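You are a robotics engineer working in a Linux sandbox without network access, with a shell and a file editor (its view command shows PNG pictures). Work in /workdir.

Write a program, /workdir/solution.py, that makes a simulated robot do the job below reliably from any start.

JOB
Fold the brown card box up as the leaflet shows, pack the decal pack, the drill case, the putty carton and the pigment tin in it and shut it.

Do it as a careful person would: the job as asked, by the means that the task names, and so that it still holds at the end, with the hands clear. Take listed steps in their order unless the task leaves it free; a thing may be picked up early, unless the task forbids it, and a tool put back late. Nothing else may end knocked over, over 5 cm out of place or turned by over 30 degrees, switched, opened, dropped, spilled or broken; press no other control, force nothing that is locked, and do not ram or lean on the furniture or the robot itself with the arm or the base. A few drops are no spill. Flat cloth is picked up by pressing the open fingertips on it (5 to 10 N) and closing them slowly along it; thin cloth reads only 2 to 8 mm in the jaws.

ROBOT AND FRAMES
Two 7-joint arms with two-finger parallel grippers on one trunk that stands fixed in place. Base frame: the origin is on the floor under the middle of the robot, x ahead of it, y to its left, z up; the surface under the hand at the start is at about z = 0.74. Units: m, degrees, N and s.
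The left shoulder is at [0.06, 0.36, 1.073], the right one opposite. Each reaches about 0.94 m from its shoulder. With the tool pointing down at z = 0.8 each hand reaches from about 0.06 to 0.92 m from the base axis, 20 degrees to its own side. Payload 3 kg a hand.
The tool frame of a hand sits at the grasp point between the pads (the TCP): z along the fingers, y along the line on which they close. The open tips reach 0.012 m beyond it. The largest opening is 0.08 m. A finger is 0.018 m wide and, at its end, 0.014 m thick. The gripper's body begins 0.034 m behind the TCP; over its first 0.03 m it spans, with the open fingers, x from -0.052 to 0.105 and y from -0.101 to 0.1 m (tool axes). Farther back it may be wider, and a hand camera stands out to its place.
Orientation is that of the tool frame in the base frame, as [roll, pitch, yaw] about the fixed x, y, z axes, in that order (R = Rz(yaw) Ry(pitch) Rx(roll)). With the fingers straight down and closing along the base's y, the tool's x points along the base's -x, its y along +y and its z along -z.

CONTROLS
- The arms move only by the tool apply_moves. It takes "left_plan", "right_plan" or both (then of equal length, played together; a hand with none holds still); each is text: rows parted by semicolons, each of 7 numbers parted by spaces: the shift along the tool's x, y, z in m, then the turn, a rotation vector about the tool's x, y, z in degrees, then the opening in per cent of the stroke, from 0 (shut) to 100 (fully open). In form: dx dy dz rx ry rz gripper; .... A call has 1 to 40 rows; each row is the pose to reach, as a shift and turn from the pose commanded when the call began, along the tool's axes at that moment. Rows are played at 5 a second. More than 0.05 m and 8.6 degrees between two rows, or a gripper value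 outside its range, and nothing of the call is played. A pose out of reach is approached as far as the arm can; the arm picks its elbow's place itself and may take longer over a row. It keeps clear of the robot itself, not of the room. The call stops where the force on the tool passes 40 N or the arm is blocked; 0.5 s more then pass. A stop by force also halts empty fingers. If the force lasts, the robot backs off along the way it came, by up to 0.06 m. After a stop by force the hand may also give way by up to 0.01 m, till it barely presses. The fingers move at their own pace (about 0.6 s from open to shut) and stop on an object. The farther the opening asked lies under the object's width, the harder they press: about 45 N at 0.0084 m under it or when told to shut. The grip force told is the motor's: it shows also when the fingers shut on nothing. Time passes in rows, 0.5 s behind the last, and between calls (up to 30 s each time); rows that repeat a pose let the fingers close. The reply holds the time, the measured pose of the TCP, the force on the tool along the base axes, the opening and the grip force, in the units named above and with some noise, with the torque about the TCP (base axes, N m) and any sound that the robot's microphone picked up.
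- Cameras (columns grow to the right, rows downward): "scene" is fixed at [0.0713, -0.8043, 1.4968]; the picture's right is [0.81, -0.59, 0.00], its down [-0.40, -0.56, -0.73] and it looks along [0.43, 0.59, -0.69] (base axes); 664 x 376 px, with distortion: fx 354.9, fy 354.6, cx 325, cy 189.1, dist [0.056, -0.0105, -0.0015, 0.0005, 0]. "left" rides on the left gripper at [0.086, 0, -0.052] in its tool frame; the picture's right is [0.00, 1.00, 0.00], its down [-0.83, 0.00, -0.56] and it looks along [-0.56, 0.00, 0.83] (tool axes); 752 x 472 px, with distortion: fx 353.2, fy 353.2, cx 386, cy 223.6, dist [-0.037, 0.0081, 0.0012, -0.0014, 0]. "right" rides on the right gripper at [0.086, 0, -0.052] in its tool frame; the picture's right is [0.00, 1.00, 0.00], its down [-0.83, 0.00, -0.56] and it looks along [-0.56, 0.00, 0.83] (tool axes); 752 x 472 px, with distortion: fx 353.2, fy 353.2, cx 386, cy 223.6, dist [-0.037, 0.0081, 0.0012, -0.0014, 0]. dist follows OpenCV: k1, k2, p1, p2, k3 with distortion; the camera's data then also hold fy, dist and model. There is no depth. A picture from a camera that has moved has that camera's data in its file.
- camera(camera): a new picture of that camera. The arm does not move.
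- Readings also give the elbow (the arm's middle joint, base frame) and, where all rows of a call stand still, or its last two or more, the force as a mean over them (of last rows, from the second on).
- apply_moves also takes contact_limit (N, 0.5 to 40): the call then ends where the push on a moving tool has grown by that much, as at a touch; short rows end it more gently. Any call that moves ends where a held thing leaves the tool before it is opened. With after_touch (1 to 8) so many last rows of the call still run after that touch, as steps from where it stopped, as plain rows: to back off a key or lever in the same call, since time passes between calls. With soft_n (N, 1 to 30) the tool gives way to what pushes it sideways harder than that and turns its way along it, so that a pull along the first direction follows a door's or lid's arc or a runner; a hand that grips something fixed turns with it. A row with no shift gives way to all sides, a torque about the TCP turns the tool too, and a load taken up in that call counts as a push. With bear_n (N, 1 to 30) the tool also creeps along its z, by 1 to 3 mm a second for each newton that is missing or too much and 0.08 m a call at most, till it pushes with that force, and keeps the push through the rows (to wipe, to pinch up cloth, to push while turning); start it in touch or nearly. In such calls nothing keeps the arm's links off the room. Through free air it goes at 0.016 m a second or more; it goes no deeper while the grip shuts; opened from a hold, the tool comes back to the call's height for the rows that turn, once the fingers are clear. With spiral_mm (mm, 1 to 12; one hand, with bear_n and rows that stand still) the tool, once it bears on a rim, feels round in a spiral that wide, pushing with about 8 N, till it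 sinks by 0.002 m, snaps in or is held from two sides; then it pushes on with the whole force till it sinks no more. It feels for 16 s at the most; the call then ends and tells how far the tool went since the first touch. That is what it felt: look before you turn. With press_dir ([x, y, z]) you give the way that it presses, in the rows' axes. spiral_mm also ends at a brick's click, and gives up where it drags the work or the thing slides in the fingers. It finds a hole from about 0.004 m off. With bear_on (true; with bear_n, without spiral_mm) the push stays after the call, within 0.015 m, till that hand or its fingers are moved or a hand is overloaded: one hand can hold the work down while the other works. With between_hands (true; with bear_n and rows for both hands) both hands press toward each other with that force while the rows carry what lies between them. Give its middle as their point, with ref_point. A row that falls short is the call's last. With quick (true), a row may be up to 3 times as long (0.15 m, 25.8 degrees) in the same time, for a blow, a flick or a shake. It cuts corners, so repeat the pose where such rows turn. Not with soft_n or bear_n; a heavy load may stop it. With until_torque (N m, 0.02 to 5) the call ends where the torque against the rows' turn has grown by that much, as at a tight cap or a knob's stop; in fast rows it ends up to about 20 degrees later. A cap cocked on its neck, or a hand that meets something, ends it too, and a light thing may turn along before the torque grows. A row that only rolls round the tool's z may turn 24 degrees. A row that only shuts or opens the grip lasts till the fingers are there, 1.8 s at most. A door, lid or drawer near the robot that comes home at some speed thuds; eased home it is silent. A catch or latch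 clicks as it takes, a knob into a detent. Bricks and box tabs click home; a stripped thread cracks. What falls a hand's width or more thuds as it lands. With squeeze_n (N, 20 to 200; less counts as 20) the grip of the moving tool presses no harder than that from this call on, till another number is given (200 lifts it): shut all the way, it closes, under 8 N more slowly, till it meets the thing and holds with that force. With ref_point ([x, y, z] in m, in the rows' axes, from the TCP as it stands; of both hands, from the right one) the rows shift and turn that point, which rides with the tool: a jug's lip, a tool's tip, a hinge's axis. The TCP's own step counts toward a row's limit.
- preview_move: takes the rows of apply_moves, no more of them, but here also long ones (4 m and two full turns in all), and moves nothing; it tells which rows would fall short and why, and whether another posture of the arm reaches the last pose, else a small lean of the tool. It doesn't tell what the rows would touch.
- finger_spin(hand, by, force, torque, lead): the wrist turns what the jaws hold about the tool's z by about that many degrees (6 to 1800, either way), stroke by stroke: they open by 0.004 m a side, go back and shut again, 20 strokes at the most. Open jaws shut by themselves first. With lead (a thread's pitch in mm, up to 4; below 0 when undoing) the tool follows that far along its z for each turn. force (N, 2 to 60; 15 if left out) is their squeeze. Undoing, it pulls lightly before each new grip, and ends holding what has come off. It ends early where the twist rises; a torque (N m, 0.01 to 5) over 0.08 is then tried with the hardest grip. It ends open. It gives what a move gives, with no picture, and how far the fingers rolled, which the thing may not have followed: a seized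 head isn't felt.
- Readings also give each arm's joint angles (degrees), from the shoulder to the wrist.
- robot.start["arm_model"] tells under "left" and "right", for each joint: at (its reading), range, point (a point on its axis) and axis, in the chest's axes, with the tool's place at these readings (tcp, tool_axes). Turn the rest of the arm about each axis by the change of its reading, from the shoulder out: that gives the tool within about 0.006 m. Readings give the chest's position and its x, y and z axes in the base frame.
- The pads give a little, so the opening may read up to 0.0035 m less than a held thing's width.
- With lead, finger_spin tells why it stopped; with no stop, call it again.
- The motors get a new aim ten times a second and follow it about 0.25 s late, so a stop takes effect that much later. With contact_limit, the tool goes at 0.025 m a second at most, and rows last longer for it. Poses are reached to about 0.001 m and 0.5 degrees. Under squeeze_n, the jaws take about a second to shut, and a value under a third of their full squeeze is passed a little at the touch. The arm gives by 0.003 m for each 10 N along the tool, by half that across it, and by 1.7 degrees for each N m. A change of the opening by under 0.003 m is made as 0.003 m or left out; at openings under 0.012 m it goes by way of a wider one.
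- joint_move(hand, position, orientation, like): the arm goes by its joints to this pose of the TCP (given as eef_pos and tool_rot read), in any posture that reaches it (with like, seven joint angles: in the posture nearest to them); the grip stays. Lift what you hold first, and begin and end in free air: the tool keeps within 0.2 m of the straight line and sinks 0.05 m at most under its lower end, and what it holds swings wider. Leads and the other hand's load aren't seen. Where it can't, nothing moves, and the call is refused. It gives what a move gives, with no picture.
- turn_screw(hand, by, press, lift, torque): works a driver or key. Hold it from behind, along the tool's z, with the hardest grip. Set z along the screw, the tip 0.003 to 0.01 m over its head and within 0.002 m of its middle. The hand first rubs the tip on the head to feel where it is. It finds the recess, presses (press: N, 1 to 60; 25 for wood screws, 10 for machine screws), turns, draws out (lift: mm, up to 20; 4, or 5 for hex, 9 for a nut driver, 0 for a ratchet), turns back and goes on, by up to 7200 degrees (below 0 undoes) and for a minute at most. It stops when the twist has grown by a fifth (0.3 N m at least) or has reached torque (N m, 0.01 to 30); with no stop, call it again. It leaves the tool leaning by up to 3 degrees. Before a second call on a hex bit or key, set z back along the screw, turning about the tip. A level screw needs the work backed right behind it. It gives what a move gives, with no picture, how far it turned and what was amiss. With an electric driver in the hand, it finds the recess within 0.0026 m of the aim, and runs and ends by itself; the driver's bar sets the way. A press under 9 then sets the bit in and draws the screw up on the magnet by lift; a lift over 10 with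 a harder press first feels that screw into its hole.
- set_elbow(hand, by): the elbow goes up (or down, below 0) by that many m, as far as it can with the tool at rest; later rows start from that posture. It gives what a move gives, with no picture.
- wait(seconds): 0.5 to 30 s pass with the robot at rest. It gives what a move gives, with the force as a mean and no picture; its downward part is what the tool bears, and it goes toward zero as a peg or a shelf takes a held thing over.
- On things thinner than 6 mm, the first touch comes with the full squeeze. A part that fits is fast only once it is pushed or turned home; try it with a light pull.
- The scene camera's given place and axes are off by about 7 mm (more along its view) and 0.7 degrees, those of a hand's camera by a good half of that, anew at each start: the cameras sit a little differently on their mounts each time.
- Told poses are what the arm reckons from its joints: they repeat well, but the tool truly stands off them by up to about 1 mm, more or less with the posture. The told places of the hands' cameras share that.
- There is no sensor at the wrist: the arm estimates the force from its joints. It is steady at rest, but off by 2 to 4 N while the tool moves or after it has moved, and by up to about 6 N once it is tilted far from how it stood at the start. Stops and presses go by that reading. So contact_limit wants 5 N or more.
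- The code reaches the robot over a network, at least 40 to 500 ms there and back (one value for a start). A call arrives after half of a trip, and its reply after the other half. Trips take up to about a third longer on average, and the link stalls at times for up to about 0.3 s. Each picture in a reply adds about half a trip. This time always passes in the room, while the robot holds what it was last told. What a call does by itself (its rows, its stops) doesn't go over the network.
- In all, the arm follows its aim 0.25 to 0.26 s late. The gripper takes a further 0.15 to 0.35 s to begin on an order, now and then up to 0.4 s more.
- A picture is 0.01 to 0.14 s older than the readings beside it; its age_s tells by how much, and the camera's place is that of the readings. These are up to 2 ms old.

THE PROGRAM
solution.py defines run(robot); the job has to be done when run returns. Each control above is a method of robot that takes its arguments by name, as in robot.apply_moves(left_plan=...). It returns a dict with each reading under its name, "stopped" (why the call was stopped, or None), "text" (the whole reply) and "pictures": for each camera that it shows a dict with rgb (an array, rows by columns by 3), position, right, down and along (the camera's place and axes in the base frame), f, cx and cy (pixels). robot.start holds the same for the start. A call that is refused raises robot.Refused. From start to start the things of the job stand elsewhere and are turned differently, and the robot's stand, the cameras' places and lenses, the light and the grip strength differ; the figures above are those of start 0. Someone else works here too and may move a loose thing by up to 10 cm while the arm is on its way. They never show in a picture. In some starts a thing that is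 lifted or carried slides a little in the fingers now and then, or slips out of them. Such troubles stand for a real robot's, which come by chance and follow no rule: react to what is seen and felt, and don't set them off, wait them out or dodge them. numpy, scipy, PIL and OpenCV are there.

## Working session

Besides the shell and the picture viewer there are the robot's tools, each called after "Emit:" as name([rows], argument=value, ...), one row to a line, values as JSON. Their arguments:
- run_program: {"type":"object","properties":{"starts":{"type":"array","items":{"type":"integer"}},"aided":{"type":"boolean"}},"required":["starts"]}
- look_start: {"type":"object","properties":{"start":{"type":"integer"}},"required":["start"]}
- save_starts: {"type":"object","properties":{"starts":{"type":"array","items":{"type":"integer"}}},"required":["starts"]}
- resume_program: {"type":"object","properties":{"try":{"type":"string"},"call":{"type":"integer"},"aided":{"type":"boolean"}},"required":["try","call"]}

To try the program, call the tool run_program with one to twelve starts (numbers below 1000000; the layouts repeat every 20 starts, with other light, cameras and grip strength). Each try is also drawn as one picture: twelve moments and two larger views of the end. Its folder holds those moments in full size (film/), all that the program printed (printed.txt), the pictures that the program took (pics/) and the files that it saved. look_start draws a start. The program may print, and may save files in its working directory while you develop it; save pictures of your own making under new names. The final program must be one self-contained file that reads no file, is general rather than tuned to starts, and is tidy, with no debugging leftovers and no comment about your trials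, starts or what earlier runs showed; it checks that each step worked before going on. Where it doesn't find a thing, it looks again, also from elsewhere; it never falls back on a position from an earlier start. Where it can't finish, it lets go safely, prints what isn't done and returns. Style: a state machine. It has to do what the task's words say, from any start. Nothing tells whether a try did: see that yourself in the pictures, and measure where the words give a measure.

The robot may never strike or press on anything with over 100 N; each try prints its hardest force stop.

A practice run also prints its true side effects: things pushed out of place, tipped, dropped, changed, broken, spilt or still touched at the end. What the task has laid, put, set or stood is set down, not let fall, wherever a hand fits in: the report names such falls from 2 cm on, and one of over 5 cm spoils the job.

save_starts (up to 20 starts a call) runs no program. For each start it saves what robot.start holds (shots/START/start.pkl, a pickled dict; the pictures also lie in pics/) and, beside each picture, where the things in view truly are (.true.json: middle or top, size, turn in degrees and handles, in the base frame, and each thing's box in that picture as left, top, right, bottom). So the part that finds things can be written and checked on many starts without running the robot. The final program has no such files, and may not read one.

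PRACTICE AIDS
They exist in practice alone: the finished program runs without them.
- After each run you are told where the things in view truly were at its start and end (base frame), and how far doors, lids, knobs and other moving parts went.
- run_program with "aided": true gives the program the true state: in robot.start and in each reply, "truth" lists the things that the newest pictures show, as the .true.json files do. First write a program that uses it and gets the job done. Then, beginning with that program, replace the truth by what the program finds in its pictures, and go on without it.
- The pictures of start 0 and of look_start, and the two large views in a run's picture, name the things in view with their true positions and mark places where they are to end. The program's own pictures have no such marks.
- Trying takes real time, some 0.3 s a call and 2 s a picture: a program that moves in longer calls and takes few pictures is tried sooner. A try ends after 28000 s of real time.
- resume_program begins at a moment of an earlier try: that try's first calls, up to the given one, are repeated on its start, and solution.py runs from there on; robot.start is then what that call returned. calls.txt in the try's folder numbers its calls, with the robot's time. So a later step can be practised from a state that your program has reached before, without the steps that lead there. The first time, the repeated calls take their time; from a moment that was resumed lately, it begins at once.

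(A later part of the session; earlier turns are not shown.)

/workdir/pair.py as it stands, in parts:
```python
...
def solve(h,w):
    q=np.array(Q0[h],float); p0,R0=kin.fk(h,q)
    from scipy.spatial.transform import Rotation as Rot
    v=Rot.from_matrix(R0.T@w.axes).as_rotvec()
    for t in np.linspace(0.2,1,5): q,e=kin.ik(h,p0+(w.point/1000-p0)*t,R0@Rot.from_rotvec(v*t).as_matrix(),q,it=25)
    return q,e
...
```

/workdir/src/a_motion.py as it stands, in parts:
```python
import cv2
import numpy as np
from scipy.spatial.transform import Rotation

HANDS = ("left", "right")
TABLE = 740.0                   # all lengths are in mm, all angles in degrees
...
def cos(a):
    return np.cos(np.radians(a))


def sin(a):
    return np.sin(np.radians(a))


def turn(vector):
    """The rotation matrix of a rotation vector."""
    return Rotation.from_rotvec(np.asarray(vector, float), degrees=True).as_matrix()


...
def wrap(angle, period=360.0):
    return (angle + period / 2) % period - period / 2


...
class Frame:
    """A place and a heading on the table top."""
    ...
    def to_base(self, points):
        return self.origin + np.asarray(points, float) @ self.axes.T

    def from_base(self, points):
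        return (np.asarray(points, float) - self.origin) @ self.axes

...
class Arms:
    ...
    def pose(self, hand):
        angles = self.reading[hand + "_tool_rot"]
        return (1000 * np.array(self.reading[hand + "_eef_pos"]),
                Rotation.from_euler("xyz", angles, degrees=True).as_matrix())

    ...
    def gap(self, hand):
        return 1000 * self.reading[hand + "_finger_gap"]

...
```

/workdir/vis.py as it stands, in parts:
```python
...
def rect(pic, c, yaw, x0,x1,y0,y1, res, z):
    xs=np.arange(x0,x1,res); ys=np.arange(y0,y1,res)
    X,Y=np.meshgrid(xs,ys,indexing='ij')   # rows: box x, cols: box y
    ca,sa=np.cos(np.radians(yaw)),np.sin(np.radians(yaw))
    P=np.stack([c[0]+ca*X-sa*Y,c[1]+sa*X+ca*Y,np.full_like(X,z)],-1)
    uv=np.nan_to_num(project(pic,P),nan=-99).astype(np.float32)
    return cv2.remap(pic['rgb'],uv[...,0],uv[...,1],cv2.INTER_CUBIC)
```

View /workdir/v/a.png

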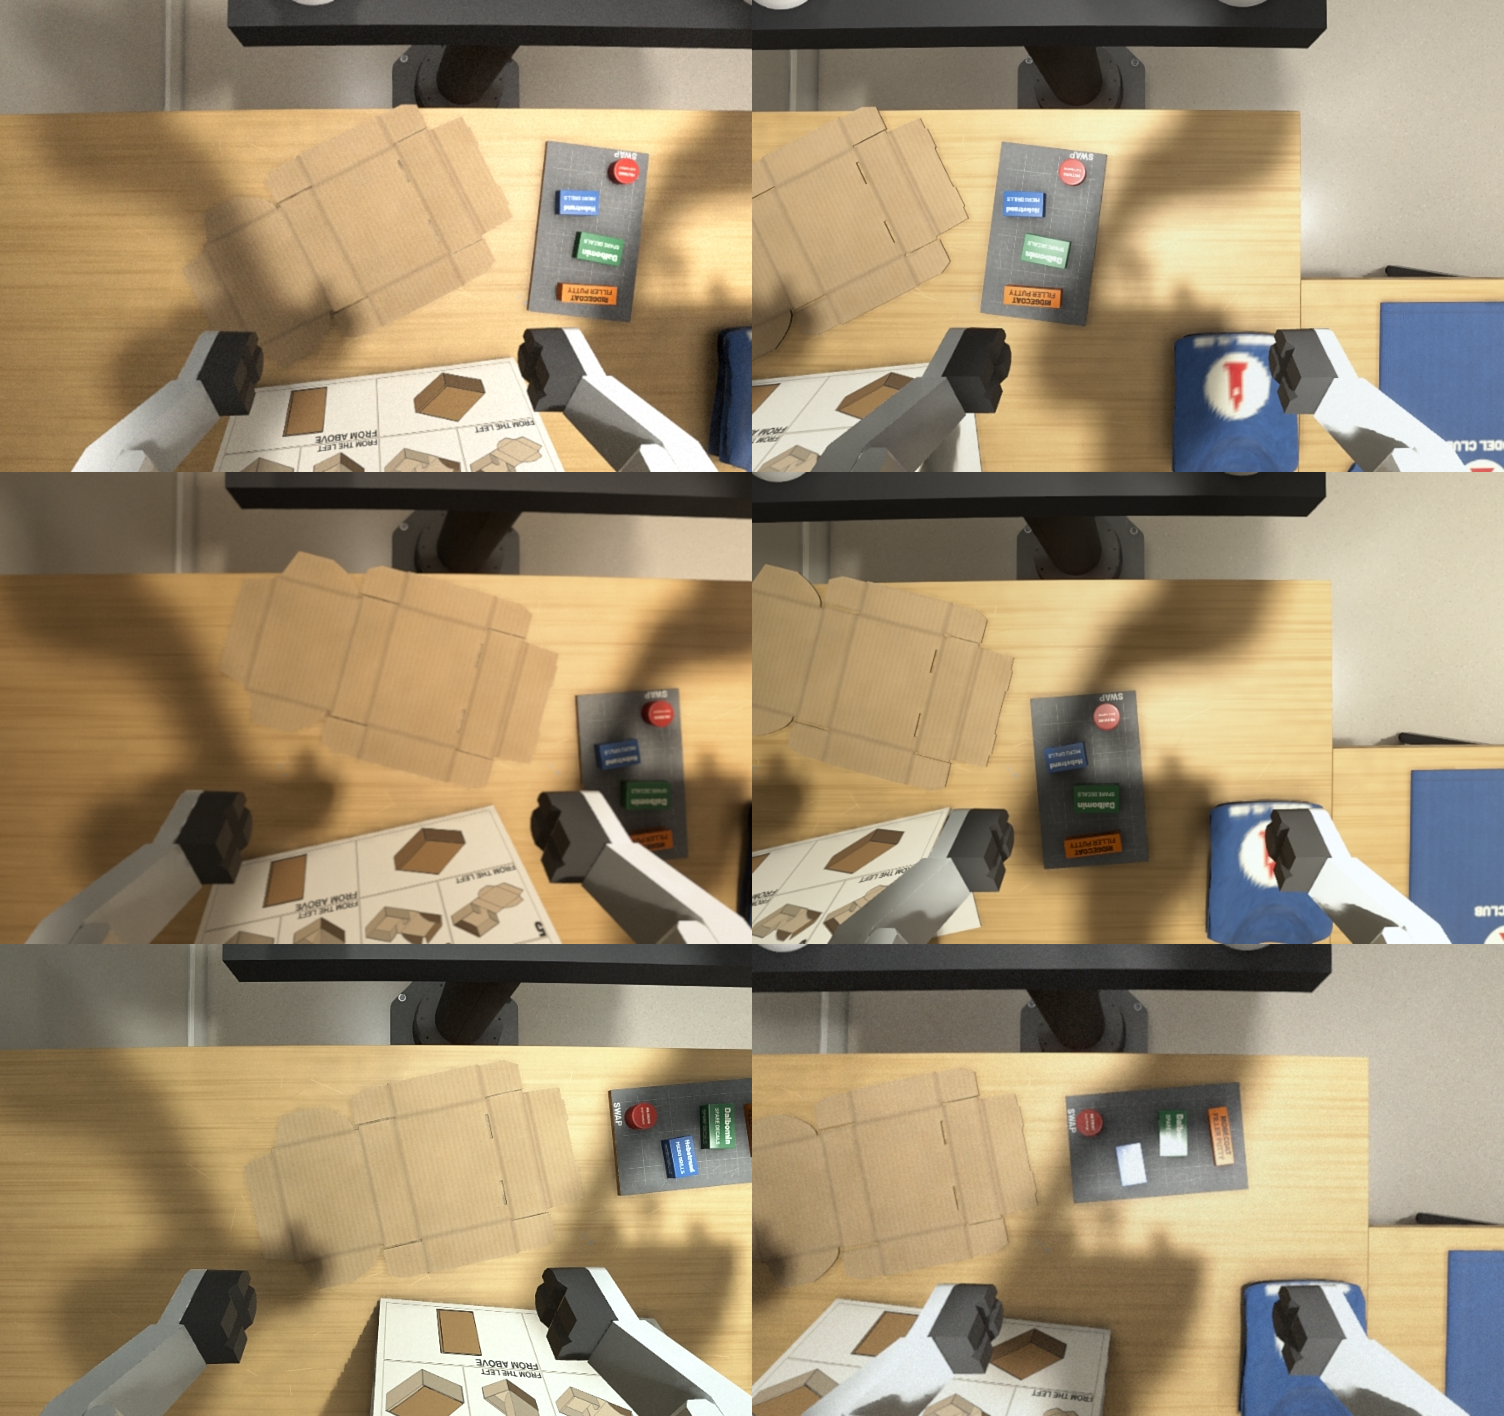

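```bash
cd /workdir; python3 - <<'E'
import pickle,cv2,numpy as np,vis
ims=[]
for s,i in ((1,3),(4,3),(7,3),(9,3)):
    v=pickle.load(open(f'runs/015_start{s}/views.pkl','rb'))
    T={t['name']:t for p in v for t in (p['truth'] or [])}; b=T['brown card box']
    r=vis.rect(v[i],b['centre'],b['yaw'],-.16,.16,-.2,.32,.0007,.743)
    g=np.log(r.astype(np.float32).mean(2)+5); g=g-cv2.GaussianBlur(g,(0,0),12)
    ims.append(np.clip(128+g*900,0,255).astype(np.uint8))
cv2.imwrite('v/a.png',np.vstack([np.hstack(ims[:2]),np.hstack(ims[2:])]))
print(v[0].keys(), [ (k,v[0][k]) for k in v[0] if k not in('rgb','state','truth')])
E
```

```text
dict_keys(['position', 'right', 'down', 'along', 'f', 'cx', 'cy', 'fy', 'dist', 'model', 'age_s', 'rgb', 'cam', 'state', 'truth']) [('position', array([ 0.4692, -0.248 ,  1.2695])), ('right', array([0.0031, 1.    , 0.0026])), ('down', array([ 1.0e+00, -3.1e-03, -2.0e-04])), ('along', array([-1.0e-04,  2.6e-03, -1.0e+00])), ('f', 353.2), ('cx', 386.0), ('cy', 223.6), ('fy', 353.2), ('dist', array([-0.037 ,  0.0081,  0.0012, -0.0014,  0.    ])), ('model', 'radial'), ('age_s', 0.05), ('cam', 'right')]
```

View /workdir/v/a.png

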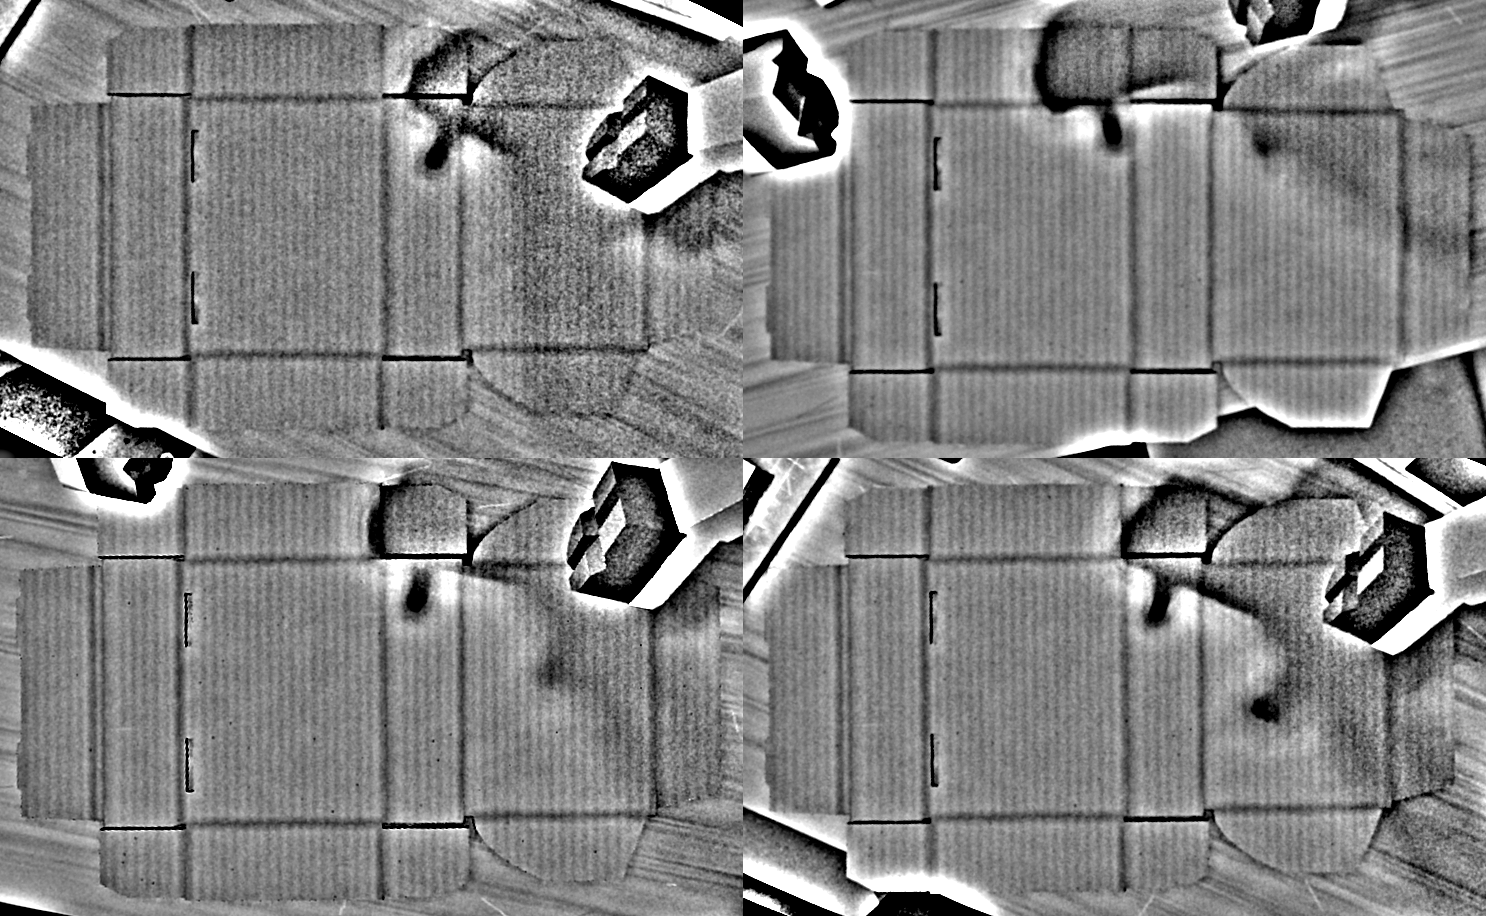

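```bash
cd /workdir; cat > src/b_view.py <<'E'


class View:
    """A picture with the camera that took it. fix is the mount's error: a shift and a turn in the camera's axes."""

    def __init__(self, picture, hand, pose, gap, fixes):
        self.picture, self.hand, self.fixes = picture, hand, fixes
        self.rgb = picture["rgb"].astype(np.float32)
        self.shade = np.log(self.rgb.mean(2) + 6)
        self.told = 1000 * np.array(picture["position"]), np.stack([picture[k] for k in ("right", "down", "along")], 1)
        self.open = np.ones(self.shade.shape, np.uint8)
        for side in (-1, 1):
            for near, far in ((((-10, 10), (-2, 16), (13, -10)), ()), (((-11, 11), (3, 26), (-10,)), ((-12, 12), (3, 32), (-34,)))):
                corners = [(x, side * (gap / 2 + y), z) for part in (near, far) if part for x, y, z in product(*part)]
                outline = self.pixels(pose[0] + np.array(corners) @ pose[1].T, np.zeros(6))
                cv2.fillConvexPoly(self.open, cv2.convexHull(np.int32(outline[np.isfinite(outline[:, 0])])), 0)
        self.open = cv2.erode(self.open, np.ones((25, 25), np.uint8), borderValue=1)

    @property
    def eye(self):
        return self.told[0] + self.told[1] @ self.fixes[self.hand][:3]

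    def pixels(self, points, fix=None):
        fix = self.fixes[self.hand] if fix is None else fix
        p = ((points - self.told[0]) @ self.told[1] - fix[:3]) @ turn(fix[3:])
        depth = np.where(p[..., 2] > 1, p[..., 2], np.nan)
        a, b = p[..., 0] / depth, p[..., 1] / depth
        k1, k2, p1, p2, k3 = self.picture.get("dist", np.zeros(5))
        r = np.where(a * a + b * b < 3, a * a + b * b, np.nan)
        scale = 1 + r * (k1 + r * (k2 + r * k3))
        return np.stack([self.picture["cx"] + self.picture["f"] * (a * scale + 2 * p1 * a * b + p2 * (r + 2 * a * a)),
                         self.picture["cy"] + self.picture.get("fy", self.picture["f"])
                         * (b * scale + 2 * p2 * a * b + p1 * (r + 2 * b * b))], -1)

    def read(self, image, pixels):
        """The image's values at these pixels, and which of them the picture shows."""
        flat = np.nan_to_num(pixels, nan=-9).astype(np.float32).reshape(-1, pixels.shape[-2], 2)
        values = cv2.remap(image, flat, None, cv2.INTER_LINEAR, borderMode=cv2.BORDER_REPLICATE)
        shown = cv2.remap(self.open, flat, None, cv2.INTER_NEAREST) > 0
        return values.reshape(pixels.shape[:-1] + image.shape[2:]), shown.reshape(pixels.shape[:-1])

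    def plan(self, image, grid, height):
        """The image laid on a level plane, at the (x, y) of a grid."""
        return self.read(image, self.pixels(np.dstack([grid, np.full(grid.shape[:2], TABLE + height)])))

    def warmth(self):
        """How far each pixel's colour lies toward that of wood and card; grey is near zero."""
        red, _, blue = cv2.split(cv2.GaussianBlur(self.rgb, (0, 0), 1.2))
        return (red - blue) / (red + blue + 12)


def grid_of(xs, ys):
    return np.dstack(np.meshgrid(xs, ys, indexing="ij")).astype(float)


# The creases that show on the flat blank: the axis that each runs along, its place on the other one, its two ends.
CREASES = [(0, -71.5, -28, 28), (0, 71.5, -84, 84), (0, 125, -80, 80), (0, 257, -78, 78), (0, -128.3, -80, 80)] + [
    crease for side in (-1, 1) for crease in ((1, side * 91.5, -62, 62), (1, side * 87, 142, 246),
                                              (0, -68.3, side * 119 - 19, side * 119 + 19),
                                              (0, 68.3, side * 119 - 19, side * 119 + 19))]


def find_blank(views, around=(520, -170), reach=(440, 520), cell=2.5):
    """Searches the table for the blank's pattern of creases. Gives its frame and how well the pattern showed."""
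    grid = grid_of(*(c + np.arange(-r, r + 1, cell) for c, r in zip(around, reach)))
    bends, weight = np.zeros((3,) + grid.shape[:2], np.float32), np.zeros(grid.shape[:2], np.float32)
    for view in views:
        shade, shown = view.plan(view.shade, grid, 3)
        shown = cv2.erode(np.uint8(shown & (view.plan(view.warmth(), grid, 3)[0] > 0.12)), np.ones((5, 5), np.uint8))
        shade = cv2.GaussianBlur(shade, (0, 0), 3.0 / cell)
        for bend, (rows, columns) in zip(bends, ((2, 0), (1, 1), (0, 2))):
            bend += shown * cv2.Sobel(shade, cv2.CV_32F, columns, rows) / 4
        weight += shown
    bends /= np.maximum(weight, 1)
    best = (0, None)
    for yaw in np.arange(0, 180, 1.5):
        c, s = cos(yaw), sin(yaw)
        across = (s * s * bends[0] - 2 * s * c * bends[1] + c * c * bends[2],
                  c * c * bends[0] + 2 * s * c * bends[1] + s * s * bends[2])
        pieces = [np.clip(sum(moved(bend, np.array(way) * k) for k in range(-3, 4)) / 7 / 0.008, -1, 1)
                  for bend, way in zip(across, ((c, s), (-s, c)))]
        for flip in (1, -1):
            score = np.zeros_like(weight)
            for axis, place, first, last in CREASES:
                for along in np.arange(first + 9, last - 8, 18):
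                    x, y = (along, place) if axis == 0 else (place, along)
                    add_moved(score, pieces[axis], flip * np.array([c * x - s * y, s * x + c * y]) / cell)
            spot = np.unravel_index(score.argmax(), score.shape)
            if score[spot] > best[0]:
                best = score[spot], Frame(*grid[spot], yaw + (0 if flip > 0 else 180))
    return best[1], best[0] / sum(len(np.arange(first + 9, last - 8, 18)) for _, _, first, last in CREASES)


def moved(image, by):
    return cv2.warpAffine(image, np.float32([[1, 0, -by[1]], [0, 1, -by[0]]]), image.shape[::-1])


def add_moved(total, image, by):
    (i, j), (n, m) = np.int32(np.round(by)), image.shape
    total[max(0, -i):n - max(0, i), max(0, -j):m - max(0, j)] += image[max(0, i):n - max(0, -i), max(0, j):m - max(0, -j)]


def crease_marks(view, box, reach, creases=CREASES):
    """Finds the dark middle of each short piece of crease. Gives its places in the box, pixels and weighted normals."""
    middles, alongs = [], []
    for axis, place, first, last in creases:
        for along in np.linspace(first + 9, last - 9, max(1, int((last - first) / 18))):
            middles.append((along, place, 3) if axis == 0 else (place, along, 3))
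            alongs.append((1 - axis, axis, 0))
    middles, alongs = np.array(middles, float), np.array(alongs, float)
    normals = alongs[:, [1, 0, 2]]
    offsets = np.arange(-reach - 10, reach + 10.1, 0.5)
    spots = (middles[:, None, None] + alongs[:, None, None] * np.linspace(-8, 8, 13)[:, None, None]
             + normals[:, None, None] * offsets[:, None])
    shade, shown = view.read(view.shade, view.pixels(box.to_base(spots)))
    darkness = gaussian_filter1d(shade.mean(1), 6, order=2)[:, 20:-20] * 36
    peak = np.clip(darkness.argmax(1), 1, darkness.shape[1] - 2)
    before, top, after = (darkness[np.arange(len(peak)), peak + k] for k in (-1, 0, 1))
    good = shown.all((1, 2)) & (top > 0.007) & (top < 0.06) & (top > before) & (top > after)
    off = offsets[20 + peak] + 0.25 * (after - before) / np.maximum(2 * top - before - after, 1e-9)
    return marks(view, box, middles[good], alongs[good], normals[good], off[good])


def marks(view, box, middles, alongs, normals, offsets):
    """Edges seen offsets beside their middles, as (middles, pixels, normals in the picture in mm per pixel)."""
    seen = middles + normals * offsets[:, None]
    pixels = view.pixels(box.to_base(seen))
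    run = view.pixels(box.to_base(seen + alongs)) - pixels
    run /= np.linalg.norm(run, axis=1, keepdims=True)
    size = np.linalg.norm(box.to_base(seen) - view.eye, axis=1, keepdims=True) / view.picture["f"]
    return middles, pixels, run[:, ::-1] * (1, -1) * size


def fit(box, found, mounts=()):
    """The frame that suits the marks found in some views. The errors of the mounts named are fitted along."""
    fixes = found[0][0].fixes

    def misses(values):
        trial = dict(fixes, **{hand: values[3 + 6 * k:9 + 6 * k] for k, hand in enumerate(mounts)})
        frame = Frame(*values[:3])
        return np.concatenate([((view.pixels(frame.to_base(places), trial[view.hand]) - pixels) * normals).sum(1)
                               for view, (places, pixels, normals) in found])

    def cost(values):
        miss = misses(values) / 0.6
        return np.r_[np.sign(miss) * np.sqrt(2 * np.log1p(miss * miss / 2)),
                     values[3:] / np.tile((3, 3, 3, 0.35, 0.35, 0.35), len(mounts))]

    values = np.concatenate([(box.x, box.y, box.yaw)] + [fixes[hand] for hand in mounts])
    values = least_squares(lambda v: np.r_[misses(v) / 1.5, cost(v)[len(cost(v)) - 6 * len(mounts):]], values, loss="soft_l1").x
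    values = least_squares(cost, values).x
    fixes.update({hand: values[3 + 6 * k:9 + 6 * k] for k, hand in enumerate(mounts)})
    return Frame(*values[:3]), np.abs(misses(values))
E
sed -i 's/^import cv2$/from itertools import product\n\nimport cv2/; s/^from scipy.spatial.transform import Rotation/from scipy.ndimage import gaussian_filter1d\nfrom scipy.optimize import least_squares\nfrom scipy.spatial.transform import Rotation/' src/a_motion.py
cat > off.py <<'E'
import pickle,glob,time,sys
for f in sorted(glob.glob('src/[ab]_*.py')): exec(open(f).read())
np.set_printoptions(precision=1,suppress=True,linewidth=200)
def load(run):
    v=pickle.load(open(run+'/views.pkl','rb')); fixes={h:np.zeros(6) for h in HANDS}; out=[]
    for p in v:
        if p['cam']=='scene': continue
        st=p['state']; h=p['cam']
        pose=(1000*np.array(st[h+'_eef_pos']),Rotation.from_euler('xyz',st[h+'_tool_rot'],degrees=True).as_matrix())
        w=View(p,h,pose,1000*st[h+'_finger_gap'],fixes); w.truth={t['name'].replace('brown card box ',''):t for t in p['truth'] or []}; w.tag=p.get('tag'); out.append(w)
    return out
def true_frame(w):
    t=w.truth['brown card box']; return Frame(1000*t['centre'][0],1000*t['centre'][1],t['yaw'])
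def diff(a,b): return np.r_[b.from_base(a.origin)[:2],wrap(a.yaw-b.yaw)]
E
cat > t1.py <<'E'
exec(open('off.py').read())
for s in (1,2,4,5,6,7,8,9):
    V=load(f'runs/015_start{s}'); T=true_frame(V[0]); t=time.time()
    b,sc=find_blank(V[:1]); o='%d coarse %s %.2f %.1fs'%(s,diff(b,T),sc,time.time()-t)
    use=[V[i] for i in (0,1,2,4,5)]
    for reach in (12,5,4):
        b,m=fit(b,[(w,crease_marks(w,b,reach)) for w in use],HANDS)
    print(o,diff(b,T),len(m),np.median(m).round(2),(m<1).mean().round(2),V[0].fixes['right'],V[0].fixes['left'],'%.1f'%(time.time()-t))
cv2.imwrite('v/a.png',np.hstack([(w.rgb*(0.5+0.5*w.open[...,None]))[...,::-1] for w in V[:2]]))
E
python3 t1.py
```

```text
1 coarse [-1.6 -0.9  0. ] 0.94 4.4s [-0.7 -0.8 -0.4] 277 0.31 0.82 [-1.9  0.9 -6.9  0.3  0.2  0.3] [-0.2  0.8 -5.5  0.2  0.  -0.3] 5.1
2 coarse [-1.2 -1.   0.5] 0.98 4.1s [ 0.9  0.7 -0.2] 288 0.38 0.78 [-0.8 -4.8 -1.6 -0.2  0.1  0.3] [ 3.   5.2 -9.   0.  -0.2  0.6] 5.2
4 coarse [4.5 4.3 0. ] 0.95 3.5s [0.2 0.  0.1] 296 0.28 0.85 [-2.5  5.2  3.   0.   0.4 -0. ] [ 0.5 -1.9 -7.6 -0.1 -0.1  0.1] 3.9
5 coarse [3.1 4.8 1. ] 0.93 3.5s [ 0.2  0.1 -0.3] 286 0.3 0.87 [2.2 3.1 0.5 0.  0.3 0.6] [-0.7  0.9  5.3 -0.2 -0.3  0.2] 3.9
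6 coarse [-2.4  4.1 -0.5] 0.94 3.8s [ 0.9 -0.4  0.2] 291 0.4 0.82 [ 2.1 -1.1 -6.7  0.2  0.2  0.1] [ 0.2  2.8  0.5  0.2  0.6 -0. ] 4.3
7 coarse [3.1 0.4 0. ] 0.92 3.9s [ 0.1 -0.8  0.2] 290 0.31 0.86 [-4.3  3.2  3.7 -0.   0.5  0.2] [ 1.5  0.2 -0.6  0.5 -0.2 -0.3] 4.4
8 coarse [9.7 3.4 1. ] 0.91 3.6s [2.  0.7 0.9] 265 0.33 0.83 [ 1.9  2.7 -6.6 -0.2  0.3 -0.2] [ 1.5  3.1 -5.1  0.3  0.2  0.1] 4.3
9 coarse [ 1.8 -0.8  0. ] 0.96 4.1s [ 1.  -0.1  0. ] 302 0.35 0.86 [-3.8  0.4 -4.3 -0.   0.1  0.4] [ 0.1  1.8 -4.   0.   0.1  0.2] 4.6[ WARN:0@36.919] global loadsave.cpp:1063 imwrite_ Unsupported depth image for selected encoder is fallbacked to CV_8U.
```

```bash
cd /workdir; cat > t2.py <<'E'
exec(open('off.py').read())
import collections
acc=collections.defaultdict(list)
for s in (1,2,4,5,6,7,8,9):
    V=load(f'runs/015_start{s}'); T=b=true_frame(V[0])
    use=[V[i] for i in (0,1,2,4,5)]
    for reach in (12,5,4):
        b,m=fit(b,[(w,crease_marks(w,b,reach)) for w in use],HANDS)
    o=''
    for w in use:
        r=[]
        for k,c in enumerate(CREASES):
            try: pl,px,n=crease_marks(w,b,4,[c])
            except Exception as e: continue
            e=((w.pixels(b.to_base(pl))-px)*n).sum(1); acc[k]+=list(e); r+=list(e)
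        bb,_=fit(b,[(w,crease_marks(w,b,4))])
        o+=' %.2f%s'%(np.median(np.abs(r)),diff(bb,b))
    print(s,diff(b,T),o,[t for n,t in V[0].truth.items() if n=='back wall'][0]['axis'])
for k,c in enumerate(CREASES): print(c,len(acc[k]),np.median(acc[k]).round(2),np.percentile(np.abs(acc[k]-np.median(acc[k])),[50,90]).round(2))
E
python3 t2.py
```

```text
1 [-0.7 -0.8 -0.4]  0.27[-0.   0.1 -0. ] 0.39[0.  0.1 0. ] 0.20[ 0.  -0.1 -0. ] 0.35[-0. -0.  0.] 0.37[-0.1  0.1 -0. ] [-0.89, -0.45, 0.0]
2 [ 0.9  0.7 -0.2]  0.27[ 0.1  0.  -0. ] 0.49[0.1 0.  0.1] 0.33[-0.2 -0.  -0. ] 0.35[ 0.1 -0.1  0. ] 0.47[-0.4 -0.1 -0.2] [-0.94, 0.34, 0.0]
4 [0.2 0.  0.1]  0.26[-0. -0.  0.] 0.25[0. 0. 0.] 0.31[-0.   0.  -0.1] 0.30[ 0.1 -0.   0. ] 0.30[-0.1  0.  -0. ] [-0.97, 0.25, 0.0]
5 [ 0.2  0.1 -0.3]  0.21[ 0.1  0.  -0. ] 0.40[-0.   0.1  0. ] 0.29[-0.1  0.  -0. ] 0.33[ 0.1 -0.1  0. ] 0.27[-0.2 -0.1 -0. ] [-0.95, 0.33, 0.0]
6 [ 0.9 -0.4  0.2]  0.36[ 0.1 -0.  -0.1] 0.47[0.  0.1 0. ] 0.40[-0.   0.1  0. ] 0.38[ 0.  -0.1  0. ] 0.37[-0.1 -0.   0. ] [-1.0, -0.04, 0.0]
7 [ 0.1 -0.8  0.2]  0.27[ 0.1  0.  -0. ] 0.37[ 0. -0.  0.] 0.32[-0.  -0.   0.1] 0.24[-0.  0. -0.] 0.32[-0. -0. -0.] [-0.98, -0.21, 0.0]
8 [ 1.6  1.2 -0.1]  0.30[ 0.2  0.2 -0. ] 0.41[-0.2  0.   0. ] 0.20[-0.1 -0.1  0.1] 0.44[0.4 0.  0.1] 0.36[-0.3 -0.1 -0.2] [-0.94, -0.35, 0.0]Traceback (most recent call last):
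  File "/workdir/t2.py", line 18, in <module>
    print(s,diff(b,T),o,[t for n,t in V[0].truth.items() if n=='back wall'][0]['axis'])
                        ~~~~~~~~~~~~~~~~~~~~~~~~~~~~~~~~~~~~~~~~~~~~~~~~~~~^^^
IndexError: list index out of range
```

```bash
cd /workdir; python3 - <<'E'
s=open('src/b_view.py').read()
i=s.index("    def cost(values):")
s=s[:i]+'''    values = np.concatenate([(box.x, box.y, box.yaw)] + [fixes[hand] for hand in mounts])
    trust = np.r_[np.zeros(3), np.tile(MOUNT_ERROR, len(mounts)) ** -2.0]
    for tolerance in (8, 4, 2, 1, 1, 1, 1):
        miss = misses(values)
        slopes = np.stack([(misses(values + step) - miss) / 0.01 for step in 0.01 * np.eye(len(values))], 1)
        weighted = slopes.T / (1 + (miss / tolerance) ** 2)
        values = values - np.linalg.solve(weighted @ slopes + np.diag(trust + 1e-3), weighted @ miss + trust * values)
    fixes.update({hand: values[3 + 6 * k:9 + 6 * k] for k, hand in enumerate(mounts)})
    return Frame(*values[:3]), np.abs(misses(values))
'''
s=s.replace("\n\nclass View:","\nMOUNT_ERROR = np.array([3, 3, 5, 0.35, 0.35, 0.35])\n\n\nclass View:",1)
open('src/b_view.py','w').write(s)
E
sed -i '/least_squares/d' src/a_motion.py; sed -i "s/,\[t for n,t in V\[0\].truth.items() if n=='back wall'\]\[0\]\['axis'\]//" t2.py; python3 t2.py | tail -22; python3 t1.py
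```

```text
1 [-0.7 -1.  -0.4]  0.35[0.  0.1 0. ] 0.35[0. 0. 0.] 0.30[ 0.1 -0.2  0. ] 0.44[-0.  0.  0.] 0.36[-0.1  0.1 -0.1]
2 [ 1.   0.5 -0.3]  0.32[ 0.2  0.1 -0. ] 0.59[0.1 0.  0.1] 0.40[-0.3 -0.  -0. ] 0.41[0.1 0.  0. ] 0.51[-0.2 -0.1 -0.1]
4 [0.3 0.  0. ]  0.29[-0.  0.  0.] 0.27[0. 0. 0.] 0.37[-0.  -0.  -0.1] 0.34[0. 0. 0.] 0.30[-0.1  0.1 -0. ]
5 [ 0.2 -0.  -0.2]  0.23[0.1 0.1 0. ] 0.46[-0.  0.  0.] 0.35[-0.1 -0.  -0. ] 0.31[ 0.1 -0.   0. ] 0.30[-0.2 -0.1 -0.1]
6 [ 1.  -0.5  0.2]  0.46[ 0.1  0.  -0.1] 0.51[-0.   0.1 -0. ] 0.40[-0.1  0.   0.1] 0.45[ 0.1 -0.1  0. ] 0.42[-0.1  0.  -0. ]
7 [ 0.1 -0.9  0.2]  0.35[ 0.1  0.1 -0. ] 0.35[ 0. -0.  0.] 0.34[-0.  -0.1  0.1] 0.29[-0.   0.1 -0. ] 0.36[-0.  0. -0.]
8 [1.5 0.9 0.1]  0.40[0.3 0.3 0. ] 0.49[-0.3  0.  -0. ] 0.27[-0.1 -0.1  0.1] 0.41[0.5 0.  0.1] 0.35[-0.3 -0.2 -0.2]
9 [ 1.  -0.2  0. ]  0.30[ 0.1  0.1 -0. ] 0.36[0.  0.1 0. ] 0.38[-0.  -0.1  0. ] 0.39[ 0.  -0.1  0. ] 0.44[-0.1  0.  -0. ]
(0, -71.5, -28, 28) 116 -0.39 [0.2 0.7]
(0, 71.5, -84, 84) 351 0.09 [0.4 0.9]
(0, 125, -80, 80) 316 0.06 [0.2 0.5]
(0, 257, -78, 78) 175 -0.34 [0.3 0.9]
(0, -128.3, -80, 80) 273 3.38 [0.5 1.4]
(1, -91.5, -62, 62) 233 0.13 [0.2 0.7]
(1, -87, 142, 246) 148 0.41 [0.3 0.8]
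(0, -68.3, -138, -100) 62 -0.59 [0.3 0.9]
(0, 68.3, -138, -100) 78 -0.26 [0.2 0.5]
(1, 91.5, -62, 62) 239 -0.15 [0.2 0.8]
(1, 87, 142, 246) 168 -0.19 [0.2 0.6]
(0, -68.3, 100, 138) 80 -0.78 [0.3 0.9]
(0, 68.3, 100, 138) 77 0.1 [0.2 0.6]
1 coarse [-1.6 -0.9  0. ] 0.94 3.6s [-0.7 -1.  -0.4] 283 0.36 0.78 [-1.4  0.8 -6.3  0.3  0.1  0.3] [ 0.2  0.9 -4.9  0.2 -0.  -0.3] 3.7
2 coarse [-1.2 -1.   0.5] 0.98 3.5s [ 1.   0.5 -0.3] 289 0.43 0.8 [-0.7 -4.3 -1.3 -0.1  0.1  0.3] [ 2.4  5.  -8.9 -0.  -0.1  0.6] 3.7
4 coarse [4.5 4.3 0. ] 0.95 3.6s [0.3 0.  0. ] 300 0.31 0.84 [-2.1  5.1  3.2  0.   0.4 -0. ] [ 0.5 -1.5 -7.3 -0.1 -0.2  0.2] 3.7
5 coarse [3.1 4.8 1. ] 0.93 3.6s [ 0.2 -0.  -0.2] 288 0.33 0.86 [2.3 3.  0.7 0.  0.3 0.5] [-0.8  1.1  5.2 -0.2 -0.3  0.2] 3.8
6 coarse [-2.4  4.1 -0.5] 0.94 3.8s [ 1.  -0.5  0.2] 291 0.45 0.8 [ 2.1 -0.9 -6.3  0.2  0.2  0.2] [0.5 2.6 1.1 0.2 0.5 0. ] 4.0
7 coarse [3.1 0.4 0. ] 0.92 3.9s [ 0.1 -0.9  0.2] 294 0.34 0.85 [-3.8  3.1  3.9 -0.   0.4  0.2] [ 1.5  0.1 -0.4  0.5 -0.2 -0.3] 4.1
8 coarse [9.7 3.4 1. ] 0.91 3.9s [2.1 0.4 1. ] 268 0.37 0.79 [ 2.3  2.8 -6.1 -0.2  0.2 -0.3] [ 1.7  2.6 -4.   0.2  0.2 -0. ] 4.1
9 coarse [ 1.8 -0.8  0. ] 0.96 3.7s [ 1.  -0.2  0. ] 305 0.36 0.84 [-3.6  0.5 -4.2 -0.   0.1  0.4] [ 0.3  1.8 -3.8  0.   0.1  0.2] 3.9[ WARN:0@31.627] global loadsave.cpp:1063 imwrite_ Unsupported depth image for selected encoder is fallbacked to CV_8U.
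```

```bash
cd /workdir; python3 - <<'E'
import pickle,numpy as np,cv2,glob
L=pickle.load(open('layouts.pkl','rb'))
for s in (1,2,4,5,6,7,8,9):
    for p in pickle.load(open(f'runs/015_start{s}/views.pkl','rb')):
        for t in p['truth'] or []: L[s].setdefault(t['name'],t)
N=['decal pack','drill case','putty carton','pigment tin']
def rect(t,hx,hy,oy=0):
    a=np.radians(t['yaw']); R=np.array([[np.cos(a),-np.sin(a)],[np.sin(a),np.cos(a)]])
    return np.float32([R@(x,y+oy)+1000*np.array(t['centre'][:2]) for x,y in((hx,hy),(-hx,hy),(-hx,-hy),(hx,-hy))])
def dist(a,b): return min(-cv2.pointPolygonTest(q,tuple(map(float,p0+(p1-p0)*k)),True) for p,q in((a,b),(b,a)) for p0,p1 in zip(p,np.roll(p,1,0)) for k in np.linspace(0,1,9))
for s in range(20):
    T=L[s]; o='%2d'%s
    for n in N[:3]:
        if n not in T: o+='   ?'; continue
        t=T[n]; w=500*t['size'][1]
        o+=' %3.0f'%min([dist(rect(t,9,7,k*(w+7)),rect(T[m],500*T[m]['size'][0],500*T[m]['size'][1])) for k in(-1,1) for m in N if m!=n and m in T] or [99])
    print(o,[(round(1000*T[n]['centre'][0]),round(1000*T[n]['centre'][1]),T[n]['size'] if s==0 else '') for n in N if n in T], set(tuple(T[n]['size']) for n in N if n in T)-{(.066,.04,.016),(.058,.036,.017),(.082,.026,.018),(.039,.039,.018)})
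E
```

```text
 0  14  10  21 [(406, 125, [0.066, 0.04, 0.016]), (383, 53, [0.058, 0.036, 0.017]), (464, 162, [0.082, 0.026, 0.018]), (299, 68, [0.039, 0.039, 0.018])] set()
 1  14  10  21 [(507, 65, ''), (439, 33, ''), (574, 47, ''), (392, 104, '')] set()
 2  16  12  20 [(484, 257, ''), (553, 224, ''), (456, 319, ''), (528, 143, '')] set()
 3  14  10  21 [(392, 140, ''), (362, 209, ''), (373, 74, ''), (434, 254, '')] set()
 4  14  10  21 [(620, 138, ''), (559, 93, ''), (689, 133, ''), (500, 154, '')] set()
 5  15  11  20 [(487, 150, ''), (442, 89, ''), (554, 165, ''), (367, 129, '')] set()
 6  15  11  21 [(425, 103, ''), (490, 142, ''), (357, 115, ''), (543, 76, '')] set()
 7  14  10  20 [(415, 249, ''), (461, 189, ''), (419, 317, ''), (401, 128, '')] set()
 8  15  11  21 [(538, 168, ''), (473, 129, ''), (606, 156, ''), (419, 195, '')] set()
 9  15  11  20 [(448, 274, ''), (420, 345, ''), (426, 209, ''), (494, 387, '')] set()
10  14  10  20 [(627, 169, ''), (561, 133, ''), (694, 156, ''), (509, 200, '')] set()
11  15  11   ? [(447, 240, ''), (520, 260, ''), (554, 182, '')] set()
12  14  10  21 [(582, 203, ''), (619, 137, ''), (596, 271, ''), (551, 86, '')] set()
13  13   9  21 [(511, 215, ''), (451, 171, ''), (580, 210, ''), (391, 232, '')] set()
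14  14  10  21 [(499, 182, ''), (557, 134, ''), (487, 250, ''), (513, 61, '')] set()
15  14  10  21 [(478, 102, ''), (414, 62, ''), (546, 92, ''), (359, 127, '')] set()
16  14  10  21 [(484, 186, ''), (553, 215, ''), (418, 206, ''), (597, 143, '')] set()
17  19   ?  20 [(489, 170, ''), (555, 152, '')] set()
18  14  10  21 [(635, 142, ''), (600, 209, ''), (619, 75, ''), (670, 259, '')] set()
19  14  10  20 [(433, 175, ''), (469, 109, ''), (446, 242, ''), (401, 57, '')] set()
```

```bash
cd /workdir; cat > t3.py <<'E'
exec(open('off.py').read())
N={'decal pack':(66,40,16),'drill case':(58,36,17),'putty carton':(82,26,18),'pigment tin':(39,39,18)}
rows=[]
for s in (1,2,4,5,6,7,8,9):
    V=load(f'runs/015_start{s}'); T=b=true_frame(V[0])
    use=[V[i] for i in (0,1,2,4,5)]
    for reach in (16,8,4): b,m=fit(b,[(w,crease_marks(w,b,reach)) for w in use],HANDS)
    row=[]
    for w in (V[0],V[1],V[3]):
        t=V[1].truth['supplies board']; B=Frame(1000*t['centre'][0],1000*t['centre'][1],t['yaw'])
        g=B.to_base(np.dstack([grid_of(np.arange(-80,80,1.1),np.arange(-135,135,1.1)),np.zeros((146,246))]))[...,:2]
        im,sh=w.plan(w.rgb,g,25); row.append(im)
    rows.append(np.hstack(row))
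cv2.imwrite('v/a.png',np.uint8(np.hstack([np.vstack(rows[:4]),np.vstack(rows[4:])])[...,::-1]))
E
python3 t3.py
```

```text
Traceback (most recent call last):
  File "/workdir/t3.py", line 10, in <module>
    t=V[1].truth['supplies board']; B=Frame(1000*t['centre'][0],1000*t['centre'][1],t['yaw'])
      ~~~~~~~~~~^^^^^^^^^^^^^^^^^^
KeyError: 'supplies board'
```

View /workdir/v/a.png

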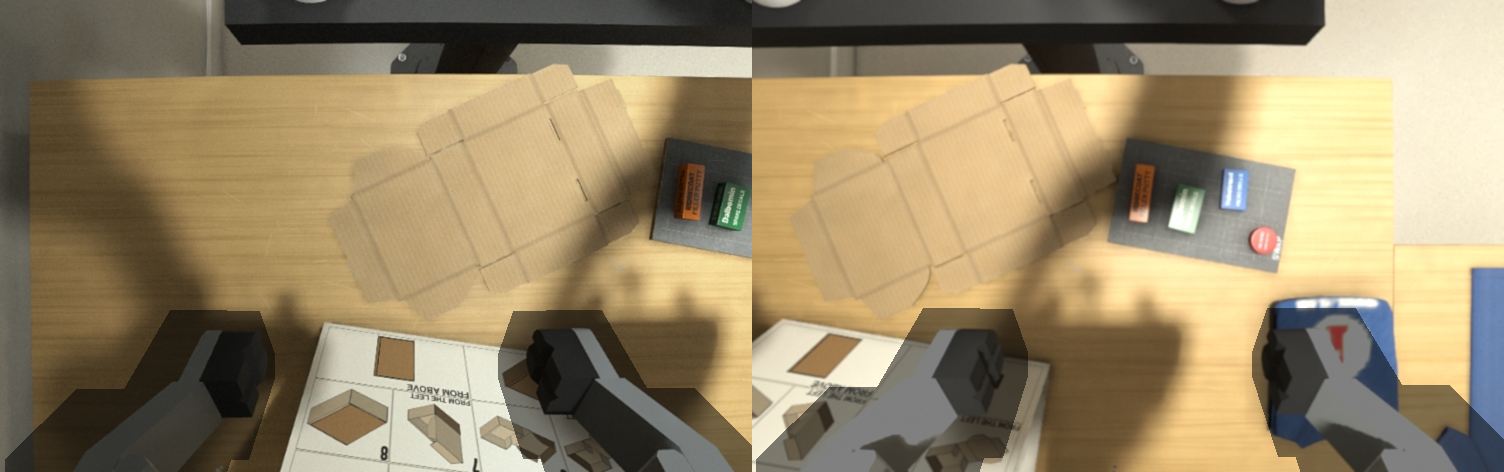

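```bash
cd /workdir; sed -i "s/t=V\[1\].truth\['supplies board'\]/t={k:x for v in V for k,x in v.truth.items()}['supplies board']/" t3.py; python3 t3.py
```

```text
(no output)
```

View /workdir/v/a.png

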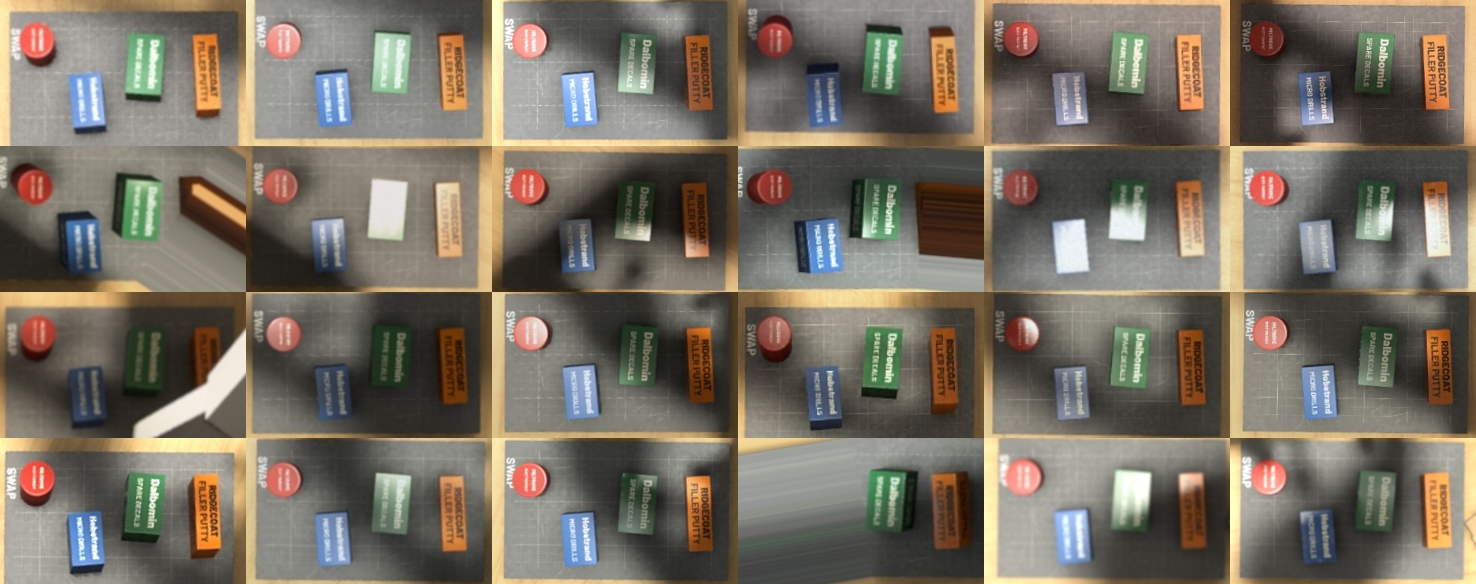

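```bash
cd /workdir; cp src/c_fold.py old_c_fold.py; grep -h "held thing\|stopped in" -r runs/*/printed.txt | cut -c1-260 | sort | uniq -c | sort -rn | head -12; cat runs/036_start13/printed.txt | cut -c1-140 | head -40
```

```text
      3 a move ended early: stopped in row 3 (right hand): the force on the tool passed its limit at 40 N (the readings are from after the stop); the commanded pose is now the measured one
      3 a move ended early: stopped in row 2 (right hand): the force on the tool passed its limit at 40 N (the readings are from after the stop); the commanded pose is now the measured one
      2 a move ended early: stopped in row 4 (right hand): the force on the tool passed its limit at 40 N (the readings are from after the stop); the commanded pose is now the measured one
      2 a move ended early: stopped in row 3 (left hand): the force on the tool passed its limit at 40 N (the readings are from after the stop); the commanded pose is now the measured one
      2    >> 3 ['stopped in row 3 (right hand): the force on the tool passed its limit at 40 N (the readings are from after the stop); the commanded pose is now the measured one']
      1 a move ended early: stopped in row 5 (right hand): the force on the tool passed its limit at 40 N (the readings are from after the stop); the commanded pose is now the measured one
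      1 a move ended early: stopped in row 4 (right hand): the force on the tool passed its limit at 49 N (the readings are from after the stop); the commanded pose is now the measured one
      1 a move ended early: stopped in row 3 (right hand): the force on the tool passed its limit at 47 N (the readings are from after the stop); the commanded pose is now the measured one
      1 a move ended early: stopped in row 21 (left hand): the force on the tool passed its limit at 40 N (the readings are from after the stop); the commanded pose is now the measured one
      1 a move ended early: stopped in row 2 (left hand): the force on the tool passed its limit at 47 N (the readings are from after the stop); the commanded pose is now the measured one
      1 a move ended early: stopped in row 2 (left hand): the force on the tool passed its limit at 43 N (the readings are from after the stop); the commanded pose is now the measured one
      1 a move ended early: stopped in row 12 (left hand): the force on the tool passed its limit at 40 N (the readings are from after the stop); the commanded pose is now the measured one
#2 135s over l[1 -60 57] g46 F[-2 -1 5] r[0 151  5] g80 F[1 6 30] S+=88 S-=87 eb+=93 eb-=94 ef+=94 ef-=96 F=91 T=75 I=16 | box [0 0 1] 0 
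#3 138s down l[1 -60 16] g43 F[-1 4 4] r[0 151  5] g80 F[1 6 29] S+=90 S-=90 eb+=93 eb-=94 ef+=92 ef-=92 F=90 T=98 I=49 | box [0 0 1] 0 
#4 140s shut l[1 -68 17] g9 F[1 -2 8] r[0 151  5] g80 F[0 6 28] S+=88 S-=88 eb+=93 eb-=94 ef+=90 ef-=90 F=90 T=71 I=109 | box [0 0 1] 0 
#5 142s soft l[1 -68 17] g9 F[0 -1 7] r[0 151  5] g80 F[0 7 29] S+=88 S-=88 eb+=93 eb-=94 ef+=90 ef-=90 F=90 T=72 I=108 | box [0 0 1] 0 
#6 144s more l[1 -68 17] g9 F[4 -4 17] r[0 151  5] g80 F[-1 7 28] S+=88 S-=88 eb+=93 eb-=94 ef+=90 ef-=90 F=90 T=72 I=108 | box [0 0 1] 0 
   >> 7 ['heard: click, click']
#7 145s more l[1 -68 15] g9 F[6 -7 24] r[0 151  5] g80 F[-1 7 28] S+=89 S-=89 eb+=93 eb-=94 ef+=90 ef-=90 F=90 T=80 I=101 | box [0 0 1] 0 
#8 148s off l[1 -68 89] g30 F[0 2 0] r[0 151  5] g80 F[0 7 27] S+=89 S-=89 eb+=93 eb-=94 ef+=90 ef-=90 F=90 T=81 I=98 | box [0 0 2] 0 
```

```bash
cd /workdir; grep -h "left the tool\|leaves\|slip" -r runs/*/printed.txt | cut -c1-300 | sort | uniq -c | head; for r in 033 034 035; do echo == $r; cut -c1-120 runs/${r}_start13/printed.txt | sed 's/S+=.*ef-=[-0-9]*//' | head -30; done
```

```text
      1    >> 3 ['stopped in row 11 (left hand): the held thing left the tool; the commanded pose is now the measured one']
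      1 a move ended early: stopped in row 11 (left hand): the held thing left the tool; the commanded pose is now the measured one
== 033
#2 135s over l[0 -60 57] g46 F[-1 -1 5] r[0 151  5] g80 F[1 7 30]  F=91 T=74 I=16
#3 137s down l[0 -56 28] g33 F[-1 -2 9] r[0 151  5] g80 F[1 6 29]  F=90 T=98 I=40
#4 139s shut l[0 -65 26] g18 F[-2 3 6] r[0 151  5] g80 F[0 6 29]  F=89 T=91 I=71 
#5 141s more l[0 -65 26] g18 F[2 -1 18] r[0 151  5] g80 F[0 6 28]  F=89 T=90 I=72
#6 142s off l[1 -69 90] g30 F[0 1 0] r[0 151  5] g80 F[0 6 28]  F=52 T=52 I=38 | 
== 034
#2 135s over l[0 -60 57] g46 F[-1 -1 5] r[0 151  5] g80 F[1 7 30]  F=91 T=74 I=16
   >> 3 ['stopped in row 11 (left hand): the held thing left the tool; the commanded pose is now the measured one']
a move ended early: stopped in row 11 (left hand): the held thing left the tool; the commanded pose is now the measured 
#3 138s trouble l[1 -57 16] g33 F[-1 1 2] r[0 151  5] g80 F[-3 1 2]  F=90 T=98 I=
== 035
#2 135s over l[0 -60 57] g46 F[-1 -1 5] r[0 151  5] g80 F[1 7 30]  F=91 T=74 I=16
#3 138s down l[1 -60 16] g43 F[-1 4 4] r[0 151  5] g80 F[1 6 29]  F=90 T=98 I=49 
#4 140s shut l[1 -68 17] g9 F[2 -2 9] r[0 151  5] g80 F[0 6 29]  F=90 T=70 I=110 
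#5 142s more l[1 -68 17] g9 F[7 -7 24] r[0 151  5] g80 F[-1 6 28]  F=90 T=70 I=11
   >> 6 ['stopped in row 3 (left hand): the force on the tool passed its limit at 40 N (the readings are from after the 
a move ended early: stopped in row 3 (left hand): the force on the tool passed its limit at 40 N (the readings are from 
#6 143s trouble l[0 -67 12] g19 F[-1 3 3] r[0 151  5] g80 F[-1 1 2]  F=89 T=73 I=
```

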